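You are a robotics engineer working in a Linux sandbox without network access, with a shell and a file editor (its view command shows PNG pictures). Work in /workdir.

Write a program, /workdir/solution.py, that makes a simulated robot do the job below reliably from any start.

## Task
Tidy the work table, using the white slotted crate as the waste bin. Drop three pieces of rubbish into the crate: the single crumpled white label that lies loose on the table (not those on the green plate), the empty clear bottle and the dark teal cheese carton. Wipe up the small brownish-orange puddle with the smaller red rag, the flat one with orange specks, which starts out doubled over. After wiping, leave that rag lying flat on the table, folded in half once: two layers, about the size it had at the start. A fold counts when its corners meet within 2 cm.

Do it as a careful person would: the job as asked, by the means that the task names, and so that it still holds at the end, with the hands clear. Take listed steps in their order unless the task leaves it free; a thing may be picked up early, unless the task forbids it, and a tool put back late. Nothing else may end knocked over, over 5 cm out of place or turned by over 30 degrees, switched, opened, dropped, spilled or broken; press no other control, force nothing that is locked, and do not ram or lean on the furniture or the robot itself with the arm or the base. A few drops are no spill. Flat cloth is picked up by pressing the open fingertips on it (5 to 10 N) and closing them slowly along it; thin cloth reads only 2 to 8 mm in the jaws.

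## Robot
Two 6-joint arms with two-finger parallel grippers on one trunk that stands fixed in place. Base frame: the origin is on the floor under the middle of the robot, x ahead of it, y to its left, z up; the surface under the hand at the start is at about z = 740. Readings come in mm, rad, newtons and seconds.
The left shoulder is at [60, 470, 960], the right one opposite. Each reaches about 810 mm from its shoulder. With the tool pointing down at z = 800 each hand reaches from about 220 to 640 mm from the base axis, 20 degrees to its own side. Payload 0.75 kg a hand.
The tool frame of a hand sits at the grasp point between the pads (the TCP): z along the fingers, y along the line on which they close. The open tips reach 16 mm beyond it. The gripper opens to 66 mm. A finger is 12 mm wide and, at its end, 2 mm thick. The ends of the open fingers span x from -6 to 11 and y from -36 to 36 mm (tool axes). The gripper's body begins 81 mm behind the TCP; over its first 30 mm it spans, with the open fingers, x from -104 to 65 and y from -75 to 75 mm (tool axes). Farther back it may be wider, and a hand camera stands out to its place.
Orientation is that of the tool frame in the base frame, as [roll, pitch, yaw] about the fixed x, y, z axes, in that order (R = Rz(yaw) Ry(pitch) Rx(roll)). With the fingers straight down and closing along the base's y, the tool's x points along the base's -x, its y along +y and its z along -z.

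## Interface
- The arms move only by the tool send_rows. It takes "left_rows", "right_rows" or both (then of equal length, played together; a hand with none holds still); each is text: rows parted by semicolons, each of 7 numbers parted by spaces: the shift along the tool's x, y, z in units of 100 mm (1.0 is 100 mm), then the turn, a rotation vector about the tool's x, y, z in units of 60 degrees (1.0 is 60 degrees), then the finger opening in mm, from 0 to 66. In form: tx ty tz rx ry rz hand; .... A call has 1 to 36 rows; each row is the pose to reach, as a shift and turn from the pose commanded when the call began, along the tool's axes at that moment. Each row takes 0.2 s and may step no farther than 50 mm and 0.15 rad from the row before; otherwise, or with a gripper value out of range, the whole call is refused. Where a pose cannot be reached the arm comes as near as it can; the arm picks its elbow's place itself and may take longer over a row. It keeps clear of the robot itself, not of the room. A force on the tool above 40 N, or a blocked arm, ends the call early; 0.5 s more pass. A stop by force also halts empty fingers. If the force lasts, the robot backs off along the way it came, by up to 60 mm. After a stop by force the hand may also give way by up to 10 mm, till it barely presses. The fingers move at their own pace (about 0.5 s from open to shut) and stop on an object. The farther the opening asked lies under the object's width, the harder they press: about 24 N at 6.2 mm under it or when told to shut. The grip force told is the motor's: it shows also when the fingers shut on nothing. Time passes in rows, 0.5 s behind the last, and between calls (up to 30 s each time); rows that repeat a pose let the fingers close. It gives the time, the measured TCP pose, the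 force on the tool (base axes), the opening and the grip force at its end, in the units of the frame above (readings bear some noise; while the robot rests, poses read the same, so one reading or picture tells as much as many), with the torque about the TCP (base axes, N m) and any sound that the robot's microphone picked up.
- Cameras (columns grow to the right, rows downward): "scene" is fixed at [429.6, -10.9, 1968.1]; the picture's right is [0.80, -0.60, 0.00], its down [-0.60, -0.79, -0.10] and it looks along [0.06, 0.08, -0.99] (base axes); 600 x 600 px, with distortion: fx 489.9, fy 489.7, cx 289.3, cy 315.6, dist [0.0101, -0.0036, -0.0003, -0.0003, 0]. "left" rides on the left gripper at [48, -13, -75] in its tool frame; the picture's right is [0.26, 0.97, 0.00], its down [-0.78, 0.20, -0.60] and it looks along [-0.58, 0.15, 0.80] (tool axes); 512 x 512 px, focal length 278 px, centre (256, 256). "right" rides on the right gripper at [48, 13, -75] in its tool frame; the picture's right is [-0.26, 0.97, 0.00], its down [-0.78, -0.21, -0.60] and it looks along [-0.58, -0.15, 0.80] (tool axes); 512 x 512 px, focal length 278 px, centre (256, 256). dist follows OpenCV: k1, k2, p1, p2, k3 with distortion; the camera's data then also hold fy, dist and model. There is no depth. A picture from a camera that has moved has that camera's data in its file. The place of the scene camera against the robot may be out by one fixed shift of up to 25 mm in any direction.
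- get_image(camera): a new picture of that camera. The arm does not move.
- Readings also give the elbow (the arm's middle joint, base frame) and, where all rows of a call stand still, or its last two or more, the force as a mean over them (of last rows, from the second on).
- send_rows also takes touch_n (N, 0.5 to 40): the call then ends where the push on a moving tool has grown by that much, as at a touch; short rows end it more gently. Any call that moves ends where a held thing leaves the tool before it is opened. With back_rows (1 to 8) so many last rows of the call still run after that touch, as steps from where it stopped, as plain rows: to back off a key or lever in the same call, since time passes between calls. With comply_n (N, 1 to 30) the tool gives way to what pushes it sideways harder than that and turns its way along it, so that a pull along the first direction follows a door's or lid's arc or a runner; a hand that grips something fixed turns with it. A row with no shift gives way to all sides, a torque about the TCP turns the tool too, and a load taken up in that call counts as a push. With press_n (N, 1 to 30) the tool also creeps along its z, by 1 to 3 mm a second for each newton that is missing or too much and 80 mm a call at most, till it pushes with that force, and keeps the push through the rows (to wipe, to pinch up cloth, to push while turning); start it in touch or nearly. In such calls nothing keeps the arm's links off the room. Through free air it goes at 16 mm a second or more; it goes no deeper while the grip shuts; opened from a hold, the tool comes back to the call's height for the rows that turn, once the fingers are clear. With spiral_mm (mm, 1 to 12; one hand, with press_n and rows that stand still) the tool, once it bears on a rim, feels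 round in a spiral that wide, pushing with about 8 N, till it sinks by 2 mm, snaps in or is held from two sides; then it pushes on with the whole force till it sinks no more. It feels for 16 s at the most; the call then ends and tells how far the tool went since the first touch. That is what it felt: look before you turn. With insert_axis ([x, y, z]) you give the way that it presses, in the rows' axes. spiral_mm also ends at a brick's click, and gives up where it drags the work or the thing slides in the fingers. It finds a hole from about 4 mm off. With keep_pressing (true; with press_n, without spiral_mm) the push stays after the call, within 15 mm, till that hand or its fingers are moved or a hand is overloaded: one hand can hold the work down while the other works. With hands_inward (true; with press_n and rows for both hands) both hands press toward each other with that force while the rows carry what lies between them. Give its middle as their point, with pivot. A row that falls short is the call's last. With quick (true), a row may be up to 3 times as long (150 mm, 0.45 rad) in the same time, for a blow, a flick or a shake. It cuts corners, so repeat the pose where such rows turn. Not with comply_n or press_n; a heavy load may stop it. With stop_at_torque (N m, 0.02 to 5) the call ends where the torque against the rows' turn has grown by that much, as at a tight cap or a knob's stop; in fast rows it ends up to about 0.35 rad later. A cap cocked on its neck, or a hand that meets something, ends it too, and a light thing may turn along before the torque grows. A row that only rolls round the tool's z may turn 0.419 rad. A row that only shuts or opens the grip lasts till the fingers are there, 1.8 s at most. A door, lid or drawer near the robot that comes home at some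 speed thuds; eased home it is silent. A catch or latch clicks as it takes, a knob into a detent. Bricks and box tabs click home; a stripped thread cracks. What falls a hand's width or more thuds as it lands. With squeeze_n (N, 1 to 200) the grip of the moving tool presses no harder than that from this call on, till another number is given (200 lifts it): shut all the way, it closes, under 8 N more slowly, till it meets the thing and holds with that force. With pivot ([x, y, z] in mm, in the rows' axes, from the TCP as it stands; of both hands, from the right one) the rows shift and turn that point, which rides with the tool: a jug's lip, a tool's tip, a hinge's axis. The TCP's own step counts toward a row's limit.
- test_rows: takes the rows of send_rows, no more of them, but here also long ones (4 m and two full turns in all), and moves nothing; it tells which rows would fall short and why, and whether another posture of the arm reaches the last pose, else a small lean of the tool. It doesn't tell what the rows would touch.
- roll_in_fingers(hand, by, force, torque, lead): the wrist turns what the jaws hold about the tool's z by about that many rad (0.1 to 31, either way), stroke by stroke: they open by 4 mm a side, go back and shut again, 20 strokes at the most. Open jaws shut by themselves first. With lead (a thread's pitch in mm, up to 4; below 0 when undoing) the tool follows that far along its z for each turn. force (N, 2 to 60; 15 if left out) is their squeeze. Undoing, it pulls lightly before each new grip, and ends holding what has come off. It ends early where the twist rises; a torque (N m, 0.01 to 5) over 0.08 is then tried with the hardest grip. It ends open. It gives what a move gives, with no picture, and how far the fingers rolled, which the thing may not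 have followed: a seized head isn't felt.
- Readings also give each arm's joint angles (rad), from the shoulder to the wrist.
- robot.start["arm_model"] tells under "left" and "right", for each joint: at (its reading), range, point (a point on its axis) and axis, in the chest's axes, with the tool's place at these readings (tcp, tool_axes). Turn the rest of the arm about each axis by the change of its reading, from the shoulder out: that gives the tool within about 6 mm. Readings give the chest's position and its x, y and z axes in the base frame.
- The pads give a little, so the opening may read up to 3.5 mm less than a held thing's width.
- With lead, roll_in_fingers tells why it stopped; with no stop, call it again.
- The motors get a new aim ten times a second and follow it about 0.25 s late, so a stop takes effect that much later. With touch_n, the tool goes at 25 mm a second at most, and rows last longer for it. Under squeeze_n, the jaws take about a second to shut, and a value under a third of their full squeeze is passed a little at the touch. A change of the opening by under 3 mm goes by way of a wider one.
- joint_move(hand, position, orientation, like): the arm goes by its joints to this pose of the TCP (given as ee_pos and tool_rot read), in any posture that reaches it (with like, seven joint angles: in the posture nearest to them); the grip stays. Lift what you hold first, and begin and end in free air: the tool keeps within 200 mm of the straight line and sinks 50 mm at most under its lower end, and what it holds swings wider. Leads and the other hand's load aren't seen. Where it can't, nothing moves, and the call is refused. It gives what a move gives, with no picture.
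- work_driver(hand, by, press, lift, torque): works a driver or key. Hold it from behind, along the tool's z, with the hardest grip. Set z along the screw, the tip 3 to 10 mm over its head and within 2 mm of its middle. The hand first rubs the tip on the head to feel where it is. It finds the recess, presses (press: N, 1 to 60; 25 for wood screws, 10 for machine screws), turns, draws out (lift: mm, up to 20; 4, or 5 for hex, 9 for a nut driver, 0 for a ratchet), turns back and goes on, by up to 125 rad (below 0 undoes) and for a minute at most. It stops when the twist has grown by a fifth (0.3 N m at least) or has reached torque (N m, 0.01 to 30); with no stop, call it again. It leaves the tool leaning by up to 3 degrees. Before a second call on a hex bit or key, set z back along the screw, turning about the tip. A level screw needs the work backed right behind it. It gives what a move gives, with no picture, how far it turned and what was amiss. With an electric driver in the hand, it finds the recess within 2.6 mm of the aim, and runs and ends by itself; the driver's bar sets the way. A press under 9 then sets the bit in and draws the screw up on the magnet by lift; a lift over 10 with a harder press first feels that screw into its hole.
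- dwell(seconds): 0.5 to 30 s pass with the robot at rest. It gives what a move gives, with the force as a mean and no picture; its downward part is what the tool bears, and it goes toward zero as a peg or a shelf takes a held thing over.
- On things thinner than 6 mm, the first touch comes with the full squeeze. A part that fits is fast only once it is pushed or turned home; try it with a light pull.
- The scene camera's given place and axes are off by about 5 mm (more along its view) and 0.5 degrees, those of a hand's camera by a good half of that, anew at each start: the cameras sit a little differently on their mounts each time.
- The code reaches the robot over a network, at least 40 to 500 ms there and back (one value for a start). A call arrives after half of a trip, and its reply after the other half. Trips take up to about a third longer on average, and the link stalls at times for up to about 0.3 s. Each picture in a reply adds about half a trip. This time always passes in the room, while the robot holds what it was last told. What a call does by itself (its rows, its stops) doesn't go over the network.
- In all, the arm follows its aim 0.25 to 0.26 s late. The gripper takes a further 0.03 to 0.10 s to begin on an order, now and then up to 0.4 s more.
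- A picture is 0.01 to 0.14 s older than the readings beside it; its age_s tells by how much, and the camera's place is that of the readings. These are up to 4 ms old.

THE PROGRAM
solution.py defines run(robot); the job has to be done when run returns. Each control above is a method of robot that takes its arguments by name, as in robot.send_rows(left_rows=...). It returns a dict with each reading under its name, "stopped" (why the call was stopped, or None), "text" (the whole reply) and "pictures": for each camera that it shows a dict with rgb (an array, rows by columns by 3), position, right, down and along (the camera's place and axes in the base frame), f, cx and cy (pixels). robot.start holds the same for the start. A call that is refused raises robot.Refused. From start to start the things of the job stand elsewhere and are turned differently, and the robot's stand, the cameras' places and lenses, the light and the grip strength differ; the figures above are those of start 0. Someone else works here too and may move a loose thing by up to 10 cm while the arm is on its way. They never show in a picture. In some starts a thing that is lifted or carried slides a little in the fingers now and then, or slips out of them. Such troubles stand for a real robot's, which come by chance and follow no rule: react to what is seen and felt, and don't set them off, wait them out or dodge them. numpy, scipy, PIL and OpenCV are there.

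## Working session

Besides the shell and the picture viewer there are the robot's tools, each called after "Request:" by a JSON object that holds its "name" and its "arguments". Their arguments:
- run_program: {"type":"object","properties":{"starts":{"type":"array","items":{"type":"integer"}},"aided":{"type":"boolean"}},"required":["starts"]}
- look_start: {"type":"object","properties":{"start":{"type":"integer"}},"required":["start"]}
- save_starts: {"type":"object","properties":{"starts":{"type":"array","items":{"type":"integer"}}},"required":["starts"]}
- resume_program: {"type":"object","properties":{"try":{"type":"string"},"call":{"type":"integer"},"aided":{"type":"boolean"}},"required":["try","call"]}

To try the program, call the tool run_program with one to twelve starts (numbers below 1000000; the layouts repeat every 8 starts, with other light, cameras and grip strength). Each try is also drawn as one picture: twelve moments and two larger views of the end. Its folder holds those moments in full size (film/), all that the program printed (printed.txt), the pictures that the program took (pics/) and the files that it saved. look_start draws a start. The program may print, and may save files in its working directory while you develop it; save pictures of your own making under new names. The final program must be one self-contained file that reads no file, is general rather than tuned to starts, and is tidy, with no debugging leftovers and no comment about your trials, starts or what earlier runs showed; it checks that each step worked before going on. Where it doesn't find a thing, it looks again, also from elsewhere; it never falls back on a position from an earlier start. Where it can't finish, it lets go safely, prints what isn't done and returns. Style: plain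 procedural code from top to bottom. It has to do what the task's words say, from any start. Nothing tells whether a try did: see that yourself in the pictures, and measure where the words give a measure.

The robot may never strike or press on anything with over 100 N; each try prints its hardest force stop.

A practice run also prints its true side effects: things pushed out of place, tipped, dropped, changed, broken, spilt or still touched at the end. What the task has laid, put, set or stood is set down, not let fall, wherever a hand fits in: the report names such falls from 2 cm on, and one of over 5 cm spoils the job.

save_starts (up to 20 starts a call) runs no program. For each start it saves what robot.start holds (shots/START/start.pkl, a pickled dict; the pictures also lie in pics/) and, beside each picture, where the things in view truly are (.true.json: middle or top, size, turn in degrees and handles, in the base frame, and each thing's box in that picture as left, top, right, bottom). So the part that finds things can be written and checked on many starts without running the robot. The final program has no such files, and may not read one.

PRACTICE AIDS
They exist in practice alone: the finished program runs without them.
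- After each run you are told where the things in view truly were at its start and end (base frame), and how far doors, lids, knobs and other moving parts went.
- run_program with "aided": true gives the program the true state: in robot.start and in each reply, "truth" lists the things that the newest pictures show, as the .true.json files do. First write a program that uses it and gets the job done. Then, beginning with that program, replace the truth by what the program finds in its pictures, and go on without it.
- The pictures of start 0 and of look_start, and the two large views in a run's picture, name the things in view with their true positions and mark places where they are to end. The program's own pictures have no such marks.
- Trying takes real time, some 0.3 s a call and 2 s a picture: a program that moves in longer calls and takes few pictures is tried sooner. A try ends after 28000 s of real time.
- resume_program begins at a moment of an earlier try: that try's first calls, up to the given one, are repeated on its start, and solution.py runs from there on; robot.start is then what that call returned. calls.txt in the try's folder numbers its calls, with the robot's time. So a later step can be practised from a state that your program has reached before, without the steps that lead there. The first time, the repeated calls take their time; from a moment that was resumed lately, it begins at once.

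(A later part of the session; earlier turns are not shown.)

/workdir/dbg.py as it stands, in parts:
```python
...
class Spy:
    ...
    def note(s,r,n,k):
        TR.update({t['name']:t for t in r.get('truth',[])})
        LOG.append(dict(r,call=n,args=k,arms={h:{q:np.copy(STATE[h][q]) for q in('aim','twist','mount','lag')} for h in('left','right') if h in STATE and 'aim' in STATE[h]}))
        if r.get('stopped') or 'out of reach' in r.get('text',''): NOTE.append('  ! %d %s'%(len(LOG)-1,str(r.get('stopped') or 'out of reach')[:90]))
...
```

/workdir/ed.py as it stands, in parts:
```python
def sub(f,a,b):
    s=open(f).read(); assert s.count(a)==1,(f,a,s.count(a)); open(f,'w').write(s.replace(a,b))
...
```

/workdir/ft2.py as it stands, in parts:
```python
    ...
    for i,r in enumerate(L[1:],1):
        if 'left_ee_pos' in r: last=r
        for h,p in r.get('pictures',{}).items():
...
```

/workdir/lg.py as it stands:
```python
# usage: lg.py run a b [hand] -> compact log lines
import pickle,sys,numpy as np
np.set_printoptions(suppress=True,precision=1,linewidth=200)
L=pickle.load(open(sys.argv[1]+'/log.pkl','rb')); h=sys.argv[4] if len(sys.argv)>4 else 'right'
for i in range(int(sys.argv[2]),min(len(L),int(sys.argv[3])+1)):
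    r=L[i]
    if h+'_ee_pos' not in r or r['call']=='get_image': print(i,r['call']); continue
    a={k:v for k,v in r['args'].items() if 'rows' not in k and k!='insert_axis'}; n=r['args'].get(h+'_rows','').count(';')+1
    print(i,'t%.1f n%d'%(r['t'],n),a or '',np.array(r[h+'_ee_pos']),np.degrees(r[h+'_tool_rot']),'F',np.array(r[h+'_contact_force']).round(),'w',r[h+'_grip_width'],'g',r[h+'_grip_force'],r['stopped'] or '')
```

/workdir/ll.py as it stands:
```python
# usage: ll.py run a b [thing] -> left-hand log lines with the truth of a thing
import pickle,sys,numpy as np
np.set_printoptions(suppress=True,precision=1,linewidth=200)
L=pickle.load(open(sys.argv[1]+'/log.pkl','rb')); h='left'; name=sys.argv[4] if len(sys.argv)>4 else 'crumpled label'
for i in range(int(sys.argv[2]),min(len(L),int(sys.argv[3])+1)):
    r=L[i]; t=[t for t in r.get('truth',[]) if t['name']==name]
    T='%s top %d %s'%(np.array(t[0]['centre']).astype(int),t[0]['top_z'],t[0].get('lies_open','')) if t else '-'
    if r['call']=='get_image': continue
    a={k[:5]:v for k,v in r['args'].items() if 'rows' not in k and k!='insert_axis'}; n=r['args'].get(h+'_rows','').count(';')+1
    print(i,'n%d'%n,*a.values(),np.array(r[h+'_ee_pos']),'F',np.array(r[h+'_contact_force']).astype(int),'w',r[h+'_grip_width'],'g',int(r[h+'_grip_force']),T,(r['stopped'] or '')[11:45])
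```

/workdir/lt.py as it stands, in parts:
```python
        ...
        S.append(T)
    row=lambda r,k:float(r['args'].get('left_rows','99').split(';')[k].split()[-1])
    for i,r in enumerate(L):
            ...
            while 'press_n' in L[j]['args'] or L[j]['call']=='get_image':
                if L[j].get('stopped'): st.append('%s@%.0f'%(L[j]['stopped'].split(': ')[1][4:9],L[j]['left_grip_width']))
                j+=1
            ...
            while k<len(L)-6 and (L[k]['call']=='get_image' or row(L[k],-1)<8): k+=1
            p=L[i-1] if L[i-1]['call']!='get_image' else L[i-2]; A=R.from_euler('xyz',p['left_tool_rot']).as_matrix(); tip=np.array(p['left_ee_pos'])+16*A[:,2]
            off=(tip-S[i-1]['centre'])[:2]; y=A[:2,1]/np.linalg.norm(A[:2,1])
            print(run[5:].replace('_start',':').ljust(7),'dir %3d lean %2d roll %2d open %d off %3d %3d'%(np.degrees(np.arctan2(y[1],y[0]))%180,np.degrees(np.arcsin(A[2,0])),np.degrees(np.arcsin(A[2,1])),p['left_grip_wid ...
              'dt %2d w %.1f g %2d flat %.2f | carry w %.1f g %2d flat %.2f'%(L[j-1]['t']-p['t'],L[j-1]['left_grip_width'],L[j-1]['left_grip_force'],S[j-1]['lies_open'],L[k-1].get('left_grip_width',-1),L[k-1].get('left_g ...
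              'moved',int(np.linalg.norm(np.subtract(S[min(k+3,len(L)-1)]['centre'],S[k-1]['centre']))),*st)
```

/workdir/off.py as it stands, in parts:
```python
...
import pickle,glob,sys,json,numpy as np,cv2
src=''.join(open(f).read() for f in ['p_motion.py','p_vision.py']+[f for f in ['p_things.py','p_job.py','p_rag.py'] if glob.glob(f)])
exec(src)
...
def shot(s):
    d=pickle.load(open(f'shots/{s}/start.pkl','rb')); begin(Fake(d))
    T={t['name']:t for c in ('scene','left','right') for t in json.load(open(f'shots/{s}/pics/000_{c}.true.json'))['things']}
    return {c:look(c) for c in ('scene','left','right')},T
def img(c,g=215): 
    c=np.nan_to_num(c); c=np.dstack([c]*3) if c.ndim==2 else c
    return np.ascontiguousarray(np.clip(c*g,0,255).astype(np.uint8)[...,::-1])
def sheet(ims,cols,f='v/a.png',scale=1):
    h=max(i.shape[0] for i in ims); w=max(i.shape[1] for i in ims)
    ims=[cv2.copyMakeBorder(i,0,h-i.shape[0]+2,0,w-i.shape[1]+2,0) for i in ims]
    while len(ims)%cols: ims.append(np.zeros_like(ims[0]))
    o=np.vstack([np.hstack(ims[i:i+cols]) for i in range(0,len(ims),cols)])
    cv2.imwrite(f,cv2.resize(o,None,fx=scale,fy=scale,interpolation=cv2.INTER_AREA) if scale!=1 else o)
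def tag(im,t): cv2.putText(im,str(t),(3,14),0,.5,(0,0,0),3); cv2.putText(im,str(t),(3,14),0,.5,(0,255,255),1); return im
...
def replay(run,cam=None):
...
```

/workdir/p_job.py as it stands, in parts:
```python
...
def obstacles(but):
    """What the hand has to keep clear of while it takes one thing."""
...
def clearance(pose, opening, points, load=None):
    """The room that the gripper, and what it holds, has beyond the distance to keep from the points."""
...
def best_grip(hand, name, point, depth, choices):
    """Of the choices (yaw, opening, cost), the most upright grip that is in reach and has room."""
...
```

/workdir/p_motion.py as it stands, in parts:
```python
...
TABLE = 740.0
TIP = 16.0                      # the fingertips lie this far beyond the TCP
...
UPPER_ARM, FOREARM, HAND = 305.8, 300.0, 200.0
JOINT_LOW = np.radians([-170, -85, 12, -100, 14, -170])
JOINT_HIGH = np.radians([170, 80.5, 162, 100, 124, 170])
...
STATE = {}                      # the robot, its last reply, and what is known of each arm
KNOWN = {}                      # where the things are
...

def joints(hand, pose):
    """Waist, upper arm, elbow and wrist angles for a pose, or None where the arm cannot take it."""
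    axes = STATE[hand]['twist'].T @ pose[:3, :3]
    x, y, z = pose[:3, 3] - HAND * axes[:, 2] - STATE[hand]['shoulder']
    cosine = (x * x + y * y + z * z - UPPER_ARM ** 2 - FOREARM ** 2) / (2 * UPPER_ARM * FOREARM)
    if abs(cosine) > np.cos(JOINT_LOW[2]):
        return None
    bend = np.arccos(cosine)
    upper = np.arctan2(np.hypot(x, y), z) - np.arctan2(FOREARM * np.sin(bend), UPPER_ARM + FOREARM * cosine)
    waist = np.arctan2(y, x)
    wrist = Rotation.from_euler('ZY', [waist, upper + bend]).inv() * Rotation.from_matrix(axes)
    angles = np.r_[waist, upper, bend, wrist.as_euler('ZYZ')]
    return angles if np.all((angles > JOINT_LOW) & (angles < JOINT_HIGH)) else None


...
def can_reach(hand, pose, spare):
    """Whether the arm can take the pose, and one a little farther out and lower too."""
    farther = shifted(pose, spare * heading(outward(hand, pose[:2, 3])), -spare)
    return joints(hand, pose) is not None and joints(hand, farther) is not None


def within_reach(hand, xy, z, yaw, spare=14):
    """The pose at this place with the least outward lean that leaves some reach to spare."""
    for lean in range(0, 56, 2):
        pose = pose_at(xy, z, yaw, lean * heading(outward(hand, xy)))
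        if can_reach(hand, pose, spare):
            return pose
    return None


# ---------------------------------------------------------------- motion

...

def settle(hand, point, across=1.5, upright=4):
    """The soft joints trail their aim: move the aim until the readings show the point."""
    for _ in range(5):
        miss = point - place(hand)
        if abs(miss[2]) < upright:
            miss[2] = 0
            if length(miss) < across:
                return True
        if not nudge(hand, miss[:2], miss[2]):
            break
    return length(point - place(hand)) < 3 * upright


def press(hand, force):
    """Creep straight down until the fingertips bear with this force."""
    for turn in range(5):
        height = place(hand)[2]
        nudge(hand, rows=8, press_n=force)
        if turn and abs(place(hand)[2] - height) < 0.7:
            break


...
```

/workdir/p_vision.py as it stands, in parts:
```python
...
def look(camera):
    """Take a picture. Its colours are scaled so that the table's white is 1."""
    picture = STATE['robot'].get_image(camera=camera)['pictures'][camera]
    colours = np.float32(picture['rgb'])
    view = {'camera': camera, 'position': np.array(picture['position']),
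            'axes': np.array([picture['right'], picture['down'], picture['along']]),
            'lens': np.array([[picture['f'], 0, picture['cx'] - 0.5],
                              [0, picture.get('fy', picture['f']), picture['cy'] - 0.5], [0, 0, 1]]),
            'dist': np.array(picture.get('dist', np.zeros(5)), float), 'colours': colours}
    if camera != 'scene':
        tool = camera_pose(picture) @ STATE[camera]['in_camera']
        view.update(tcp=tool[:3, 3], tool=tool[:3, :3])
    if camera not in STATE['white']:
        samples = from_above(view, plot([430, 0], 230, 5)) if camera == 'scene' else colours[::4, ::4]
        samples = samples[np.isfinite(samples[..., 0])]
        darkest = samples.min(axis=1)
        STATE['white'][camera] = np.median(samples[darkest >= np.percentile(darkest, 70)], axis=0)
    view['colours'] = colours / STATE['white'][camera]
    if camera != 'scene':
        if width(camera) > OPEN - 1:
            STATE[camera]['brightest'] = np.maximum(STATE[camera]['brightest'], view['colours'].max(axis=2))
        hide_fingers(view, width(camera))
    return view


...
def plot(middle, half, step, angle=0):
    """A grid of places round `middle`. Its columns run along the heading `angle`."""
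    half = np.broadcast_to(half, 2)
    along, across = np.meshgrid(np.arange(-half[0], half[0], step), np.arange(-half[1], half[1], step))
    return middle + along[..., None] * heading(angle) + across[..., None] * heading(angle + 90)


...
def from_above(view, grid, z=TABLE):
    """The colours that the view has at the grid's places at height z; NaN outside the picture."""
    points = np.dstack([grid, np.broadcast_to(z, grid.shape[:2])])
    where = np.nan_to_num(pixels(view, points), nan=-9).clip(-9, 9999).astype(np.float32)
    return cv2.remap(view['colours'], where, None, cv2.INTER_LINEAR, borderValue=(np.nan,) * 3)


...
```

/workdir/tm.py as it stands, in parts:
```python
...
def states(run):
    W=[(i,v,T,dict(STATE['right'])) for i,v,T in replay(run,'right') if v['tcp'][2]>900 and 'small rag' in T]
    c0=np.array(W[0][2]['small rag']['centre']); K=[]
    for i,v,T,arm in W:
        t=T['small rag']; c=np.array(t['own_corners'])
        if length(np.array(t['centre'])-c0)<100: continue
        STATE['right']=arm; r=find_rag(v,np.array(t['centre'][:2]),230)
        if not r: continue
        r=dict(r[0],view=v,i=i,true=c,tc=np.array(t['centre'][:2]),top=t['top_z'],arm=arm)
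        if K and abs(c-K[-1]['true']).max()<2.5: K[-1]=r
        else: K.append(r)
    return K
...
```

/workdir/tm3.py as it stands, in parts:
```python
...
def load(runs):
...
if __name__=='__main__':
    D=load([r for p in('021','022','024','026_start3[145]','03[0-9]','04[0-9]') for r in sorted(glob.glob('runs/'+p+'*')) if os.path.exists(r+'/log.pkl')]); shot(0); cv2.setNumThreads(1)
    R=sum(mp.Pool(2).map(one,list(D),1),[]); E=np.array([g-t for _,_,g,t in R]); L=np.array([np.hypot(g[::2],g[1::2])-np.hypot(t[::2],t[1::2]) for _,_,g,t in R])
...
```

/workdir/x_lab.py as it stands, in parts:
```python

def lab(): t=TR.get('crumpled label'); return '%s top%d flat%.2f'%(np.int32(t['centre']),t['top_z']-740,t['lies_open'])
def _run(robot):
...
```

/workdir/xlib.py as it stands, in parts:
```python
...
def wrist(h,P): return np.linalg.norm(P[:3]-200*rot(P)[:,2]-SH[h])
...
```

```bash
cd /workdir && cat > lt2.py <<'E'
# usage: lt2.py run... -> table of label pinches (any closing style)
import pickle,sys,numpy as np
from scipy.spatial.transform import Rotation as R
np.set_printoptions(suppress=True,precision=0,linewidth=200)
for run in sys.argv[1:]:
    try: L=pickle.load(open(run+'/log.pkl','rb'))
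    except Exception: continue
    T=None; S=[]; C=None
    for r in L:
        for t in r.get('truth',[]):
            if t['name']=='crumpled label': T=t
        S.append(T)
    row=lambda r,k:float(r['args'].get('left_rows','99').split(';')[k].split()[-1])
    i=1
    while i<len(L):
        r=L[i]
        if row(r,-1)<9 and 30<row(r,0)<66 and S[i-1] and 'press_n' in L[i-1]['args'] and r['left_ee_pos'][2]<775 and r['left_ee_pos'][0]<520:
            j=i; st=[]
            while L[j].get('stopped'):
                st.append('%s@%.0f'%(L[j]['stopped'].split(': ')[1][4:9],L[j]['left_grip_width'])); j+=1
            k=j+1
            while k<len(L)-6 and (L[k]['call']=='get_image' or row(L[k],-1)<8): k+=1
            p=L[i-1]; tw=r['arms']['left']['twist']; A=tw@R.from_euler('xyz',p['left_tool_rot']).as_matrix(); tip=np.array(p['left_ee_pos'])+16*A[:,2]
            y=A[:2,1]/np.linalg.norm(A[:2,1]); c=np.array(S[i-1]['own_corners']); e=c[2]-c[1]
            mv=(np.array(S[j]['centre'])-S[i-1]['centre'])[:2]; ys=np.array(L[j]['left_ee_pos'][:2])-p['left_ee_pos'][:2]
            print(run[5:].replace('_start',':').ljust(7),'P' if 'press_n' in r['args'] else '-','dir %3d lean %3d roll %2d open %d span %d Fz %2d'%((np.degrees(np.arctan2(y[1],y[0])-np.arctan2(e[1],e[0])))%180,np.degrees(np.arcsin(A[2,0])),np.degrees(np.arcsin(A[2,1])),p['left_grip_width'],np.ptp(c[:,:2]@y),p['left_contact_force'][2]),
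              'mv %3d %3d'%(np.clip(mv@y,-99,99),np.clip(mv@[y[1],-y[0]],-99,99)),'w %.1f g %2d top %2d fl %.2f | w %.1f g %2d'%(L[j]['left_grip_width'],L[j]['left_grip_force'],min(99,S[j]['top_z']-740),S[j]['lies_open'],L[k-1].get('left_grip_width',-1),L[k-1].get('left_grip_force',-1)),
              'moved',int(np.linalg.norm(np.subtract(S[min(k+3,len(L)-1)]['centre'],S[k-1]['centre']))),*st)
            i=j
        i+=1
E
python3 lt2.py runs/02[0-6]_* runs/03[03]_*
```

```text
020:8   P dir 149 lean  16 roll  0 open 59 span 52 Fz 12 mv  16  -4 w 6.7 g  3 top 17 fl 0.73 | w 1.4 g 25 moved 6
022:4   P dir  21 lean   3 roll  0 open 58 span 50 Fz 14 mv   1  13 w 1.1 g 27 top 17 fl 0.44 | w 0.7 g 26 moved 7
022:5   P dir 176 lean   0 roll  0 open 55 span 40 Fz 11 mv   2  18 w 0.7 g 33 top 30 fl 0.30 | w 0.4 g 33 moved 1571
022:6   P dir  30 lean  28 roll  0 open 61 span 54 Fz 11 mv   4   0 w 1.3 g 28 top 41 fl 0.21 | w 1.3 g 28 moved 12
022:7   P dir  30 lean  24 roll  0 open 60 span 54 Fz 14 mv   6  -1 w 1.1 g 24 top 12 fl 0.92 | w 0.9 g 25 moved 24
023:18  P dir  26 lean  28 roll  0 open 61 span 53 Fz  6 mv -16   0 w 0.0 g 13 top  7 fl 0.99 | w 0.0 g 13 moved 15
023:18  P dir  30 lean  36 roll  0 open 60 span 50 Fz  9 mv   0  -8 w 1.8 g 24 top 28 fl 0.24 | w 1.8 g 23 moved 23
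023:20  P dir  20 lean   3 roll  0 open 59 span 50 Fz 14 mv  -1   4 w 32.7 g  1 top 17 fl 0.69 | w 32.7 g  1 moved 17 held @32
023:20  P dir  27 lean   0 roll  0 open 39 span 26 Fz 14 mv  10   7 w 4.8 g  5 top 16 fl 0.31 | w 1.6 g 33 moved 2
023:21  P dir 177 lean   0 roll  0 open 55 span 40 Fz 11 mv   0  -6 w 12.2 g  0 top 18 fl 0.24 | w 12.2 g  0 moved 21 held @14
023:21  P dir 105 lean   0 roll  0 open 41 span 19 Fz  8 mv   4   7 w 0.0 g 16 top 14 fl 0.23 | w 0.0 g 16 moved 0
023:21  P dir  17 lean   0 roll  0 open 41 span 18 Fz 10 mv  -3   0 w 2.6 g  8 top 20 fl 0.10 | w 2.0 g  7 moved 8
023:24  P dir 139 lean  16 roll  0 open 55 span 54 Fz 11 mv   2  22 w 1.1 g 32 top 35 fl 0.42 | w 0.7 g 31 moved 27
025:25  P dir  34 lean  28 roll  0 open 60 span 54 Fz 12 mv   0   9 w 0.7 g 23 top 24 fl 0.40 | w 0.7 g 23 moved 5
025:27  P dir 137 lean  15 roll  0 open 56 span 54 Fz 10 mv   9  -6 w 1.5 g 27 top 15 fl 0.56 | w 1.5 g 27 moved 14
025:30  P dir  31 lean  32 roll  0 open 60 span 53 Fz 12 mv  -9  -3 w 1.5 g 28 top 37 fl 0.24 | w 1.5 g 29 moved 16
025:30  P dir  24 lean  32 roll  0 open 46 span 35 Fz  8 mv -11  13 w 11.8 g  0 top 13 fl 0.57 | w 11.8 g  0 moved 34 held @12
025:31  P dir 151 lean   0 roll  0 open 58 span 51 Fz 14 mv  12   0 w 0.0 g 14 top 10 fl 0.99 | w 0.0 g 14 moved 1001
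026:31  P dir  14 lean  28 roll  0 open 57 span 48 Fz 15 mv   7  -1 w 0.8 g 31 top  7 fl 0.93 | w 0.8 g 31 moved 21
026:33  P dir  30 lean  28 roll  0 open 60 span 54 Fz 15 mv  -3   4 w 12.0 g  0 top 17 fl 0.18 | w 12.0 g  0 moved 34 held @11
026:34  P dir  14 lean  36 roll  0 open 60 span 48 Fz 22 mv  -9  -2 w 1.0 g 30 top  7 fl 0.91 | w 0.8 g 29 moved 24
026:35  P dir 124 lean  16 roll  0 open 55 span 52 Fz 10 mv   5   2 w 1.5 g 31 top 24 fl 0.28 | w 1.5 g 30 moved 5
030:33  - dir  31 lean  28 roll  0 open 61 span 54 Fz 13 mv   3  10 w 0.7 g 32 top 16 fl 0.53 | w 0.0 g 30 moved 29
030:34  - dir  27 lean  24 roll  0 open 61 span 52 Fz 14 mv -16  -4 w 0.0 g 26 top 36 fl 0.63 | w 0.0 g 26 moved 193
030:36  - dir  20 lean   8 roll  0 open 57 span 50 Fz 11 mv   5  16 w 0.0 g 24 top 21 fl 0.47 | w 0.0 g 24 moved 15
030:36  - dir  78 lean   0 roll  0 open 40 span 24 Fz 13 mv  -8   5 w 1.6 g 32 top 19 fl 0.23 | w 1.6 g 32 moved 4
030:37  - dir 132 lean   0 roll  0 open 55 span 53 Fz 11 mv   4   2 w 6.5 g  5 top 29 fl 0.15 | w 1.4 g 31 moved 16
030:38  - dir  28 lean  32 roll  0 open 61 span 53 Fz 13 mv  -2   0 w 7.5 g  3 top 31 fl 0.24 | w 1.5 g 22 moved 13
030:39  - dir  31 lean  24 roll  0 open 61 span 53 Fz 10 mv   5   0 w 1.4 g 32 top 17 fl 0.56 | w 1.1 g 33 moved 12
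030:40  - dir 139 lean  16 roll  0 open 52 span 54 Fz 11 mv   4  -7 w 1.6 g 29 top 15 fl 0.53 | w 1.6 g 29 moved 18
030:43  - dir 127 lean  16 roll  0 open 54 span 53 Fz  9 mv   7   0 w 1.6 g 22 top 26 fl 0.23 | w 1.6 g 23 moved 17
033:33  - dir  34 lean  28 roll  0 open 66 span 54 Fz 18 mv   6  17 w 0.0 g 32 top 41 fl 0.54 | w 0.0 g 33 moved 31 force@23
033:34  - dir  14 lean  36 roll  0 open 66 span 48 Fz 22 mv  -2  -1 w 1.3 g 29 top 20 fl 0.75 | w 1.0 g 28 moved 22 force@56
033:36  - dir   5 lean  12 roll  0 open 60 span 44 Fz 14 mv  -3  16 w 0.0 g 31 top 12 fl 0.44 | w 0.0 g 30 moved 238
033:37  - dir 177 lean   0 roll  0 open 65 span 40 Fz 10 mv   1  -1 w 1.6 g 11 top 26 fl 0.16 | w 1.6 g 11 moved 7
033:43  - dir 137 lean  16 roll  0 open 64 span 53 Fz 11 mv   8   8 w 1.5 g 27 top 28 fl 0.08 | w 1.5 g 27 moved 11
033:46  - dir  30 lean  32 roll  0 open 66 span 54 Fz  7 mv   6   8 w 1.4 g 28 top 20 fl 0.25 | w 1.4 g 28 moved 16
033:47  - dir  16 lean  24 roll  0 open 64 span 49 Fz 15 mv   6   1 w 1.2 g 16 top 10 fl 0.83 | w 1.2 g 15 moved 23
033:48  - dir 134 lean  16 roll  0 open 64 span 54 Fz 11 mv  99  99 w 0.0 g 20 top 99 fl 0.59 | w 0.0 g 20 moved 0
```

```bash
cd /workdir && sed -i "s/t\[0\]\['top_z'\]/t[0].get('top_z',0)/" ll.py && python3 ll.py runs/033_start48 106 124 "cheese carton" | cut -c1-120;  python3 ll.py runs/033_start48 218 225 "cheese carton" | cut -c1-120; for r in runs/02[2-6]_* runs/03[03]_*; do python3 - $r <<'E'
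import sys,re,pickle,numpy as np
r=sys.argv[1]
try: N=open(r+'/note.txt').read().split('\n'); L=pickle.load(open(r+'/log.pkl','rb'))
except Exception: sys.exit()
for n in N:
    if 'take_carton' in n:
        i=int(n.split()[0]); 
        if '-> arr' not in n: print(r[5:],'FAIL'); break
        j=i-1
        while L[j]['left_ee_pos'][2]<785: j-=1
        T=lambda k:[t for t in L[k]['truth'] if 'carton' in t['name']][0]['centre']
        try: print(r[5:],'hover x %.1f low x %.1f shut x %.1f | carton moved %.0f, %.0f'%(L[j]['left_ee_pos'][0],L[i-1]['left_ee_pos'][0],L[i]['left_ee_pos'][0],T(i-1)[0]-T(j)[0],T(i)[0]-T(i-1)[0]), 'read-true %.0f'%(L[i]['left_ee_pos'][0]-T(i)[0]))
        except Exception as e: pass
        break
E
done
```

```text
106 n10 [325.6  94.1 947.1] F [ 12 -16   1] w 65.8 g 0 [320 100 757] top 0  
107 n4 [325.1 109.3 863.9] F [ 1 -3  6] w 65.8 g 0 [320 100 757] top 0  
108 n4 [324.3  97.3 818.5] F [-7 11  3] w 65.8 g 0 [320 100 757] top 0  
110 n2 [321.1 105.9 834.8] F [  8 -13  -5] w 65.8 g 0 [320 100 757] top 0  
111 n4 [321.   92.4 806.7] F [-7 12  3] w 65.8 g 0 [320 100 757] top 0  
112 n5 [324.2  86.8 791.9] F [-1  1  2] w 66.0 g 0 [322  97 757] top 0  row 5 (left hand): the force on th
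113 n1 [324.2  86.7 792.1] F [0 1 0] w 66.0 g 0 [322  97 757] top 0  
114 n3 [321.1  91.5 810.5] F [ 0  1 -8] w 65.8 g 0 [322  97 757] top 0  
115 n6 [323.6  88.9 949.6] F [ 0  0 -7] w 65.8 g 0 [322  97 757] top 0  
116 n10 [335.3  91.4 961. ] F [-8 11 -5] w 65.8 g 0 [322  97 757] top 0  
118 n10 [327.5  90.4 950. ] F [  8 -12   3] w 65.8 g 0 [322  97 757] top 0  
119 n4 [325.7 100.5 867.4] F [ 0 -2  5] w 65.8 g 0 [322  97 757] top 0  
120 n4 [324.7  88.4 821.2] F [-7 12  2] w 65.8 g 0 [322  97 757] top 0  
122 n2 [322.3 102.7 833.9] F [  8 -13  -5] w 65.8 g 0 [322  97 757] top 0  
123 n4 [323.3  88.6 807. ] F [-7 11  3] w 65.8 g 0 [322  97 757] top 0  
124 n5 [325.9  83.5 792.1] F [-3  4  0] w 65.6 g 0 [322  96 757] top 0  row 5 (left hand): the force on th
218 n10 [336.9  77.5 948.6] F [ 10 -12   3] w 65.8 g 0 [331  80 757] top 0  
219 n4 [336.3  89.5 869.1] F [ 1 -3  5] w 65.8 g 0 [331  80 757] top 0  
220 n4 [336.4  77.  823.4] F [-8 12  3] w 65.8 g 0 [331  80 757] top 0  
222 n2 [331.1  90.7 834.1] F [  9 -13  -4] w 65.8 g 0 [331  80 757] top 0  
223 n4 [331.4  76.8 807.3] F [-7 12  4] w 65.8 g 0 [331  80 757] top 0  
224 n5 [332.9  72.4 766.8] F [0 2 4] w 65.8 g 0 [331  80 757] top 0  
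225 n7 [332.8  72.4 766.5] F [-4  3  6] w 57.5 g 26 [334  80 757] top 0  
022_start4 hover x 321.2 low x 324.2 shut x 324.3 | carton moved 1, 3 read-true 0
022_start5 hover x 320.6 low x 322.8 shut x 322.5 | carton moved 0, 3 read-true -0
022_start6 hover x 320.8 low x 323.7 shut x 323.7 | carton moved 0, 2 read-true 2
022_start7 hover x 322.0 low x 323.5 shut x 323.4 | carton moved 0, 3 read-true 0
023_start18 hover x 328.8 low x 331.3 shut x 331.1 | carton moved 0, 4 read-true 7
023_start20 hover x 318.5 low x 321.8 shut x 321.9 | carton moved 0, 2 read-true -0
023_start21 hover x 322.1 low x 323.7 shut x 323.8 | carton moved 1, 4 read-true -1
023_start24 hover x 318.3 low x 320.2 shut x 320.6 | carton moved 0, 2 read-true -1
025_start25 hover x 320.6 low x 323.4 shut x 323.1 | carton moved 0, 2 read-true 1
025_start27 hover x 317.9 low x 320.9 shut x 320.6 | carton moved 0, 2 read-true -1
025_start30 hover x 321.8 low x 324.6 shut x 324.6 | carton moved 0, 3 read-true 2
025_start31 FAIL
026_start31 hover x 320.9 low x 323.6 shut x 322.9 | carton moved 0, 3 read-true -0
026_start33 hover x 322.6 low x 325.4 shut x 325.2 | carton moved 1, 3 read-true 1
026_start34 hover x 330.6 low x 332.1 shut x 331.8 | carton moved 0, 3 read-true 9
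026_start35 hover x 319.9 low x 321.1 shut x 321.1 | carton moved 1, 2 read-true -2
030_start33 hover x 321.3 low x 324.1 shut x 323.9 | carton moved 0, 3 read-true 1
030_start34 hover x 329.9 low x 332.2 shut x 331.8 | carton moved 0, 3 read-true 9
030_start36 hover x 320.5 low x 323.8 shut x 323.7 | carton moved 0, 4 read-true -0
030_start37 FAIL
030_start38 hover x 321.5 low x 324.3 shut x 324.3 | carton moved 0, 3 read-true 1
030_start39 hover x 321.7 low x 323.9 shut x 323.8 | carton moved 0, 4 read-true -0
030_start40 hover x 319.2 low x 321.2 shut x 320.9 | carton moved 0, 3 read-true -2
030_start43 hover x 319.3 low x 321.4 shut x 321.3 | carton moved 0, 3 read-true -2
033_start33 hover x 322.2 low x 325.1 shut x 325.1 | carton moved 0, 4 read-true 1
033_start34 hover x 330.6 low x 333.0 shut x 333.1 | carton moved 1, 3 read-true 9
033_start36 hover x 320.0 low x 323.9 shut x 323.6 | carton moved 0, 3 read-true 1
033_start37 hover x 321.0 low x 322.9 shut x 322.7 | carton moved 0, 3 read-true -0
033_start43 hover x 319.2 low x 322.0 shut x 321.8 | carton moved 0, 4 read-true -2
033_start46 hover x 323.3 low x 325.3 shut x 325.3 | carton moved 0, 4 read-true 1
033_start47 hover x 319.5 low x 320.9 shut x 321.1 | carton moved 0, 2 read-true -1
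033_start48 FAIL
```

```bash
cd /workdir && sed -n '5,48p' runs/033_start47/note.txt | cut -c1-150 | awk '!/out of reach/ || ++n<4'; grep -n "!" runs/033_start3[34]/note.txt | cut -c1-150; sed -n '7,22p' runs/033_start36/note.txt | cut -c1-150
```

```text
19 t30 seek(left find_carton) -> {middle=[322.3  96.8] long=123.0 short=56.2 angle=90.0 z=775.0} [320 100 757]
25 t40 seek(left find_bottle) -> {middle=[449.6 131. ] long=31.5 short=30.5 angle=63.4 z=897.0} [445 132 817]
31 t48 seek(left find_label) -> {middle=[363.7 190.5] long=49.0 short=41.3 angle=176.4 z=743.0} [360 200 742]
31 t48 best_grip(left label) -> P[362. 197. 755.] z[  8. -40. -91.] 66.0 
35 t56 label_shift() -> [7.  9.5] 
41 t74 shut(left) -> None at [373.7 202.9 760.4] w 1.2 g 16.2
41 t74 take_label(left) -> arr at [373.7 202.9 760.4] w 1.2 g 16.2
44 t78 pose_in_crate(left) -> P[757. 386. 766.] z[ 66.  -8. -74.] 
46 t85 crate_has_moved() -> False 
54 t104 put_in_crate(left label) -> True [786 396 749]
56 t106 crate_has_gained() -> True 
58 t108 seek(left find_bottle) -> {middle=[449.1 130.9] long=31.5 short=30.5 angle=63.4 z=897.0} [445 132 817]
58 t108 best_grip(left bottle) -> P[449. 131. 885.] z[   0.    0. -100.] 66.0 
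67 t118 lower(left) -> True at [446.5 129.4 885.6] w 65.6 g 0.1
68 t121 take_bottle(left) -> arr at [446.8 129.6 884.6] w 28.8 g 32.7
71 t125 pose_in_crate(left) -> P[731. 299. 901.] z[ 61. -16. -78.] 
73 t130 crate_has_moved() -> False 
  ! 78 stopped in row 9 (left hand): the force on the tool passed its limit at 40 N (the readings
  ! 79 out of reach
  ! 80 out of reach
80 t142 put_in_crate(left bottle) -> True [713 319 769]
  ! 81 out of reach
  ! 87 stopped in row 13 (left hand): the arm was blocked; the commanded pose is now the measured
114 t189 seek(left find_bottle) -> None [713 319 769]
120 t198 seek(left find_carton) -> {middle=[321.3  95.5] long=126.8 short=55.5 angle=90.0 z=775.0} [320 100 757]
120 t198 best_grip(left carton) -> P[321.  95. 765.] z[   0.    0. -100.] 66.0 
126 t206 drift() -> [-1.5  0. ] 
131 t213 lower(left) -> True at [320.9  93.3 765.8] w 66.0 g 0.1
132 t215 take_carton(left) -> arr at [321.1  93.  765.6] w 57.6 g 32.4
135 t220 pose_in_crate(left) -> P[762. 443. 910.] z[ 71.  -3. -71.] 
137 t227 crate_has_moved() -> False 
142 t237 put_in_crate(left carton) -> True [796 422 763]
144 t239 crate_has_gained() -> True 
151 t248 seek(right find_rag) -> {middle=[382.8 -38.5] long=216.5 short=99.7 angle=351.6 z=743.0} [380 -20 742]
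155 t251 level(right [{'camera': 'right',) -> True 
155 t251 calibrate(right) -> None [1.4 1.5 0. ] [-4.7 -1.7  7.3]
161 t261 seek(right find_puddle) -> {middle=[ 345.5 -171.2] long=51.0 short=45.8 angle=90.0 z=740.0} 
runs/033_start33/note.txt:10:  ! 37 stopped in row 5 (left hand): the force on the tool passed its limit at 40 N (the readings
runs/033_start34/note.txt:10:  ! 39 stopped in row 2 (left hand): the force on the tool passed its limit at 49 N (the readings
29 t42 seek(left find_label) -> {middle=[362.7 345.9] long=48.0 short=41.0 angle=180.0 z=743.0} [360 350 742]
29 t42 best_grip(left label) -> P[363. 349. 756.] z[ -0. -21. -98.] 62.0 
33 t49 label_shift() -> [-3.   5.5] 
40 t63 shut(left) -> None at [363.1 352.6 758. ] w 0.0 g 31.2
40 t63 take_label(left) -> arr at [363.1 352.6 758. ] w 0.0 g 31.2
44 t68 pose_in_crate(left) -> P[632. 364. 763.] z[   5.   -1. -100.] 
46 t76 crate_has_moved() -> False 
54 t97 put_in_crate(left label) -> False [865 255 750]
56 t98 crate_has_gained() -> True 
76 t123 seek(left find_label) -> {middle=[ 546. -276.] long=39.7 short=15.0 angle=17.2 z=743.0} [865 255 750]
82 t134 seek(left find_bottle) -> {middle=[412.7 250.2] long=31.2 short=29.9 angle=63.4 z=897.0} [411 251 817]
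82 t134 best_grip(left bottle) -> P[413. 250. 885.] z[   0.    0. -100.] 66.0 
91 t146 lower(left) -> True at [412.6 251.1 886.1] w 66.0 g 0.0
92 t148 take_bottle(left) -> arr at [413.2 250.8 884.8] w 29.4 g 33.3
95 t153 pose_in_crate(left) -> P[632. 444. 917.] z[   5.   -0. -100.] 
97 t159 crate_has_moved() -> False 
```

```bash
cd /workdir && python3 lg.py runs/033_start47 72 88 left | cut -c1-200; python3 - <<'E'
import pickle,numpy as np
L=pickle.load(open('/workdir/runs/033_start47/log.pkl','rb'))
print(L[78]['text'][:420].replace('\n',' | ')); print([l for l in L[79]['text'].split('\n') if 'reach' in l])
for i in (72,77,78,79,80,81,86,87): print(i,L[i]['left_joint angles'],[(t['name'][:6],t['centre'],t.get('yaw')) for t in L[i]['truth'] if t['name'] in('slotted crate',)])
E
grep -v "^$" runs/033_start47/printed.txt | head; python3 ll.py runs/033_start34 35 41
```

```text
72 t130.2 n9  [ 726.4  300.3 1071.7] [-174.8   44.4  169.2] F [17. -5. 13.] w 28.8 g 32.5 
73 get_image
74 t134.1 n10  [736.2 298.9 917.2] [-175.5   32.3  168.3] F [21. -5.  8.] w 28.8 g 32.5 
75 t136.5 n9  [736.2 298.8 917.2] [-175.4   32.3  168.3] F [18. -4.  7.] w 66.0 g 0.1 
76 t137.7 n3  [736.2 298.8 917.2] [-175.4   32.3  168.3] F [16. -4.  6.] w 66.0 g 0.0 
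77 t138.7 n2  [739.6 298.4 919.4] [-175.5   33.6  168.3] F [12. -3.  7.] w 66.0 g 0.1 
78 t140.9 n10  [741.2 298.9 923.8] [-174.8   34.   169.3] F [-17.   2.  -7.] w 66.0 g 0.0 stopped in row 9 (left hand): the force on the tool passed its limit at 40 N (the readings are from after the 
79 t141.7 n1  [742.5 298.5 929.2] [-174.7   34.9  169.3] F [16. -4.  3.] w 66.0 g 0.1 
80 t142.5 n10  [742.5 298.6 929.3] [-174.7   34.9  169.3] F [15. -4.  4.] w 66.0 g 0.0 
81 t143.4 n5  [740.7 299.3 917.6] [-174.9   33.4  169.2] F [-18.   4. -10.] w 66.0 g 0.1 
82 t144.2 n5  [739.4 299.7 915.5] [-174.9   32.8  169.1] F [ 2. -0. -7.] w 66.0 g 0.0 
83 t145.0 n5  [736.  300.4 920.1] [-175.    32.2  169. ] F [-10.   2. -10.] w 66.0 g 0.0 
84 t145.8 n1  [736.  300.5 920.4] [-175.    32.2  169. ] F [-10.   2.  -9.] w 66.0 g 0.1 
85 t146.8 n3  [735.  302.3 928.2] [-175.1   31.8  169. ] F [-2. -1. -7.] w 66.0 g 0.1 
86 t147.6 n1  [735.7 302.  949.3] [-174.8   33.6  169.1] F [-1.  0. -9.] w 66.0 g 0.1 
87 t151.7 n13  [ 568.1  576.1 1046.2] [-176.1   -4.  -165.7] F [-11.  -2.  -7.] w 66.0 g 0.0 stopped in row 13 (left hand): the arm was blocked; the commanded pose is now the measured one
88 t152.5 n14  [ 568.1  576.1 1046. ] [-176.1   -4.  -165.7] F [-11.  -2.  -5.] w 66.0 g 0.1 
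t: 140.9 | left_ee_pos: [741.2, 298.9, 923.8] | left_tool_rot: [-3.051, 0.593, 2.955] | left_contact_force: [-17.2, 2.5, -7.3] | left_torque: [0.17, 0.38, 0.01] | left_grip_width: 66.0 | left_grip_force: 0.0 | left_joint angles: [0.227, 1.236, 0.0, 0.044, 0.073, 1.267, 0.01] | left_elbow: [355.1, 401.8, 1002.9] | right_ee_pos: [308.9, -539.7, 1016.0] | right_tool_rot: [3.123, -0.009, 2.883] | right_contact_force: [1.0, -0.1, 0.6] | right_to
['left hand out of reach, approached as far as the arm can: row 1 (row 1: joint 2, 3 at its end (1 is at the shoulder); short by 10.0 mm and 0.052 rad)']
72 [0.232, 1.021, 0.0, 0.035, 0.063, 1.311, 0.014] [('slotte', [760.0, 339.0, 812.0], -150.0)]
77 [0.229, 1.248, 0.0, 0.03, 0.066, 1.278, 0.002] [('slotte', [760.0, 339.0, 812.0], -150.0)]
78 [0.227, 1.236, 0.0, 0.044, 0.073, 1.267, 0.01] [('slotte', [760.0, 339.0, 812.0], -150.0)]
79 [0.227, 1.234, 0.0, 0.033, 0.073, 1.264, 0.01] [('slotte', [760.0, 339.0, 812.0], -150.0)]
80 [0.227, 1.234, 0.0, 0.033, 0.073, 1.265, 0.009] [('slotte', [760.0, 339.0, 812.0], -150.0)]
81 [0.225, 1.236, 0.0, 0.061, 0.073, 1.262, 0.009] [('slotte', [760.0, 339.0, 812.0], -150.0)]
86 [0.223, 1.145, 0.0, 0.138, 0.077, 1.272, 0.005] [('slotte', [760.0, 339.0, 812.0], -150.0)]
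87 [-0.232, 0.962, 0.0, 0.037, 0.087, 2.21, 0.068] [('slotte', [760.0, 339.0, 812.0], -150.0)]
Not done: binning the bottle: the bottle is neither on the table nor to be seen in the crate
TRUE [15.  4.  9. -5.] = [16. 11.] top 755 open 0.59 calls 211 cpu 37
35 n1 [348.3 256.2 821.5] F [4 0 2] w 66.0 g 0 [360 250 742] top 744 1.0 
36 n4 [349.3 240.8 778.4] F [-6  5  5] w 66.0 g 0 [360 250 742] top 744 1.0 
37 n8 6 [349.7 239.4 757.8] F [-6  4  7] w 66.0 g 0 [360 250 742] top 744 1.0 
38 n8 6 [350.7 238.5 757.7] F [-10  10  22] w 66.0 g 0 [360 250 742] top 744 1.0 
39 n11 [346.  237.3 757. ] F [-2  0  0] w 56.4 g 0 [360 250 742] top 744 1.0 row 2 (left hand): the force on th
40 n11 [345.9 237.3 757.2] F [-1  1  2] w 1.3 g 29 [363 249 745] top 760 0.75 
41 n1 [346.  237.3 757.2] F [-1  2  2] w 1.3 g 28 [363 249 745] top 760 0.75 
```

```bash
cd /workdir
cat > t10.py <<'E'
from off import *
import glob
for s in range(8):
    v,T=shot(s); 
    for h in('left','right'): STATE[h]['twist']=np.eye(3)
    b=np.array(T['empty bottle']['centre'][:2]); l=np.array(T['crumpled label']['centre'][:2]); c=np.array(T['cheese carton']['centre'][:2])
    cr=T['slotted crate']
    KNOWN.update(bottle=dict(middle=b,lying=False),carton=dict(middle=c,angle=90,sides=(122,58),z=775),crate=dict(middle=np.array(cr['centre'][:2]),angle=cr['yaw']+90))
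    out=[]
    for d in range(0,180,15):
        try:
            span=40*abs(np.cos(np.radians(d)))+37*abs(np.sin(np.radians(d)))
            p,o=best_grip('left','label',np.r_[l,TABLE],TIP,[(d-6+90+k,min(66,span+18),0) for k in(0,180)])
            sh=max(max(0,-clearance(p,o,pts)) for pts in obstacles('label'))
            out.append('%3d/%2d/%1d'%(np.degrees(np.arcsin(p[2,0])),np.degrees(np.arcsin(p[2,1])),min(9,sh)))
        except Trouble: out.append('    -   ')
    print(s,(b-l).astype(int),*out)
E
python3 t10.py
```

```text
0 [72 48]  28/ 0/9     -        -        -        -        -        -        -     12/ 0/9  16/ 0/6  16/ 0/6  24/ 0/6
1 [ 66 -47]  35/-5/8  36/ 0/1  27/ 0/0  23/ 5/5  23/11/2     -        -        -        -        -        -        -   
2 [ 68 -53]  35/ 0/8  32/ 0/0  24/ 0/0  19/ 5/5  19/11/3     -        -        -        -        -        -        -   
3 [83 28] -31/-11/9     -        -        -        -        -     11/11/9  11/11/9  12/ 0/9  16/ 0/6  24/ 0/8  27/ 0/9
4 [ 51 -99]  16/ 0/0   4/ 0/0   4/ 0/3   7/ 0/9   7/ 5/9  19/11/8   0/-11/9 -15/ 5/7  -4/ 0/6   0/ 0/8 -31/11/0  24/ 0/2
5 [ 161 -192]   0/ 0/0   0/ 0/0   4/ 0/3   7/ 0/9  -3/-5/9   0/ 6/9 -27/ 0/7   7/ 0/3   0/ 0/0   0/ 0/0   0/ 0/0   0/ 0/0
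6 [ 76 -38]  31/-11/9  36/ 0/6  27/ 0/2  23/ 5/5  19/11/3     -        -        -        -        -        -        -   
7 [ 85 -68]  35/ 0/0  24/ 0/0  16/ 0/0   7/ 0/9   7/11/5   3/ 5/9  11/11/9     -      0/-12/9   0/ 0/9   0/ 0/9   0/ 6/9
```

```bash
cd /workdir && cat > t11.py <<'E'
from off import *
ims=[]
for run,ks in (('runs/033_start48',(27,31)),('runs/033_start46',None),('runs/033_start36',(76,))):
    N=open(run+'/note.txt').read().split('\n')
    if ks is None: ks=[int(n.split()[0]) for n in N if 'find_label' in n or 'label_shift' in n][:2]
    for i,v,T in replay(run,'left'):
        if i in ks:
            c=np.array(T['crumpled label']['centre'][:2]) if i<70 else np.array([546,-276.])
            g=plot(c,50 if i<70 else 130,0.3 if i<70 else .78); im=from_above(dict(v,colours=v['whole']),g,743)
            ims.append(tag(img(np.clip((im-0.45)*2,0,1) if i<70 else im,230),'%s %d'%(run[-2:],i)))
        if i>max(ks): break
sheet(ims,3)
E
python3 t11.py
```

```text
(no output)
```

View /workdir/v/a.png

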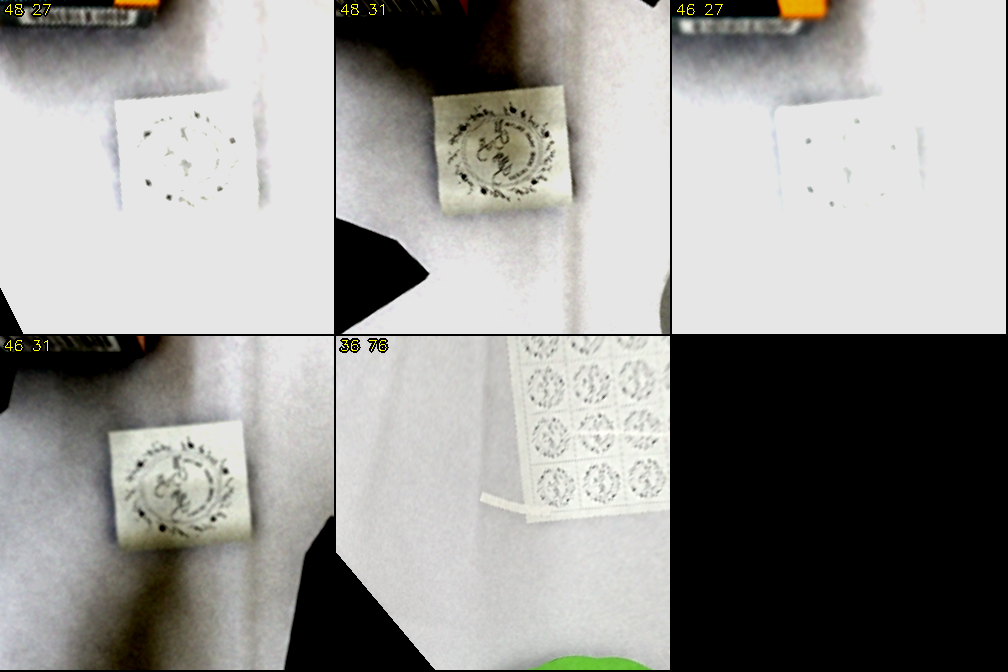

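```bash
cd /workdir && cat ed.py && cp p_job.py old_p_job.py && python3 - <<'E'
from ed import *
# motion: joints that may be clipped; drop unused helpers
sub('p_motion.py','''def joints(hand, pose):
    """Waist, upper arm, elbow and wrist angles for a pose, or None where the arm cannot take it."""
    axes = STATE[hand]['twist'].T @ pose[:3, :3]
    x, y, z = pose[:3, 3] - HAND * axes[:, 2] - STATE[hand]['shoulder']
    cosine = (x * x + y * y + z * z - UPPER_ARM ** 2 - FOREARM ** 2) / (2 * UPPER_ARM * FOREARM)
    if abs(cosine) > np.cos(JOINT_LOW[2]):
        return None
    bend = np.arccos(cosine)
''','''def joints(hand, pose):
    """Waist, upper arm, elbow and wrist angles for a pose, be they within their limits or not."""
    axes = STATE[hand]['twist'].T @ pose[:3, :3]
    x, y, z = pose[:3, 3] - HAND * axes[:, 2] - STATE[hand]['shoulder']
    cosine = np.clip((x * x + y * y + z * z - UPPER_ARM ** 2 - FOREARM ** 2) / (2 * UPPER_ARM * FOREARM), -1, 1)
    bend = np.arccos(cosine)
''')
sub('p_motion.py','''    angles = np.r_[waist, upper, bend, wrist.as_euler('ZYZ')]
    return angles if np.all((angles > JOINT_LOW) & (angles < JOINT_HIGH)) else None
''','''    return np.r_[waist, upper, bend, wrist.as_euler('ZYZ')]


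def allowed(angles):
    return np.all((angles > JOINT_LOW) & (angles < JOINT_HIGH))
''')
sub('p_motion.py','''    return joints(hand, pose) is not None and joints(hand, farther) is not None
''','''    return allowed(joints(hand, pose)) and allowed(joints(hand, farther))
''')
s=open('p_motion.py').read()
a=s.index('def within_reach'); b=s.index('# ---------------------------------------------------------------- motion'); s=s[:a]+s[b:]
a=s.index('def settle'); b=s.index('def press('); s=s[:a]+s[b:]
open('p_motion.py','w').write(s)
E
grep -n "joints(" p_*.py; python3 - <<'E'
import pickle,numpy as np
L=pickle.load(open('/workdir/runs/033_start47/log.pkl','rb'))
print(L[0]['arm_model']['left']['range'])
import glob
for r in sorted(glob.glob('/workdir/runs/033_*')):
    L=pickle.load(open(r+'/log.pkl','rb')); J=np.array([x['left_joint angles'] for x in L if 'left_joint angles' in x]); print(r[-2:],J.min(0),J.max(0),(J[:,3]<.1).sum())
E
```

```text
def sub(f,a,b):
    s=open(f).read(); assert s.count(a)==1,(f,a,s.count(a)); open(f,'w').write(s.replace(a,b))
def between(f,a,b,new):
    s=open(f).read(); i=s.index(a); j=s.index(b,i) if b else len(s); open(f,'w').write(s[:i]+new+s[j:])
p_motion.py:77:def joints(hand, pose):
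p_motion.py:93:def pose_of_joints(hand, angles):
p_motion.py:109:    return allowed(joints(hand, pose)) and allowed(joints(hand, farther))
p_motion.py:190:    first, last = joints(hand, aim(hand)), joints(hand, goal)
p_motion.py:196:            pose = pose_of_joints(hand, first + share * (last - first))
[[-3.05433, 3.05433], [-1.81514, 1.22173], [0.0, 0.0], [0.03491, 3.10669], [-3.05433, 3.05433], [-1.8326, 2.19911], [-3.05433, 3.05433]]
33 [-0.284 -0.311  0.     0.496 -0.002  0.278 -0.691] [1.105 1.077 0.    2.381 1.752 1.92  2.328] 0
34 [-0.271 -0.347  0.     0.59  -0.274  0.384 -0.696] [0.925 1.114 0.    2.325 1.417 2.005 1.901] 0
36 [-0.29  -0.311  0.     0.258 -0.002  0.531 -0.881] [1.11  1.075 0.    2.258 0.469 1.904 1.731] 0
37 [-0.272 -0.349  0.     0.49  -0.096  0.742 -0.927] [0.995 1.038 0.    2.063 0.012 1.723 0.876] 0
43 [-0.307 -0.309  0.     0.483 -0.394  0.595 -1.445] [1.014 1.068 0.    2.03  0.059 1.866 0.874] 0
46 [-0.276 -0.304  0.     0.407 -0.014  0.347 -0.724] [0.949 1.103 0.    2.372 1.723 1.946 2.238] 0
47 [-0.293 -0.304  0.     0.03  -0.002  0.478 -0.665] [1.122 1.248 0.    2.114 0.944 2.21  2.133] 17
48 [-0.297 -0.302  0.     0.527 -0.401  0.546 -1.496] [1.115 0.97  0.    2.035 0.052 1.859 0.855] 0
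```

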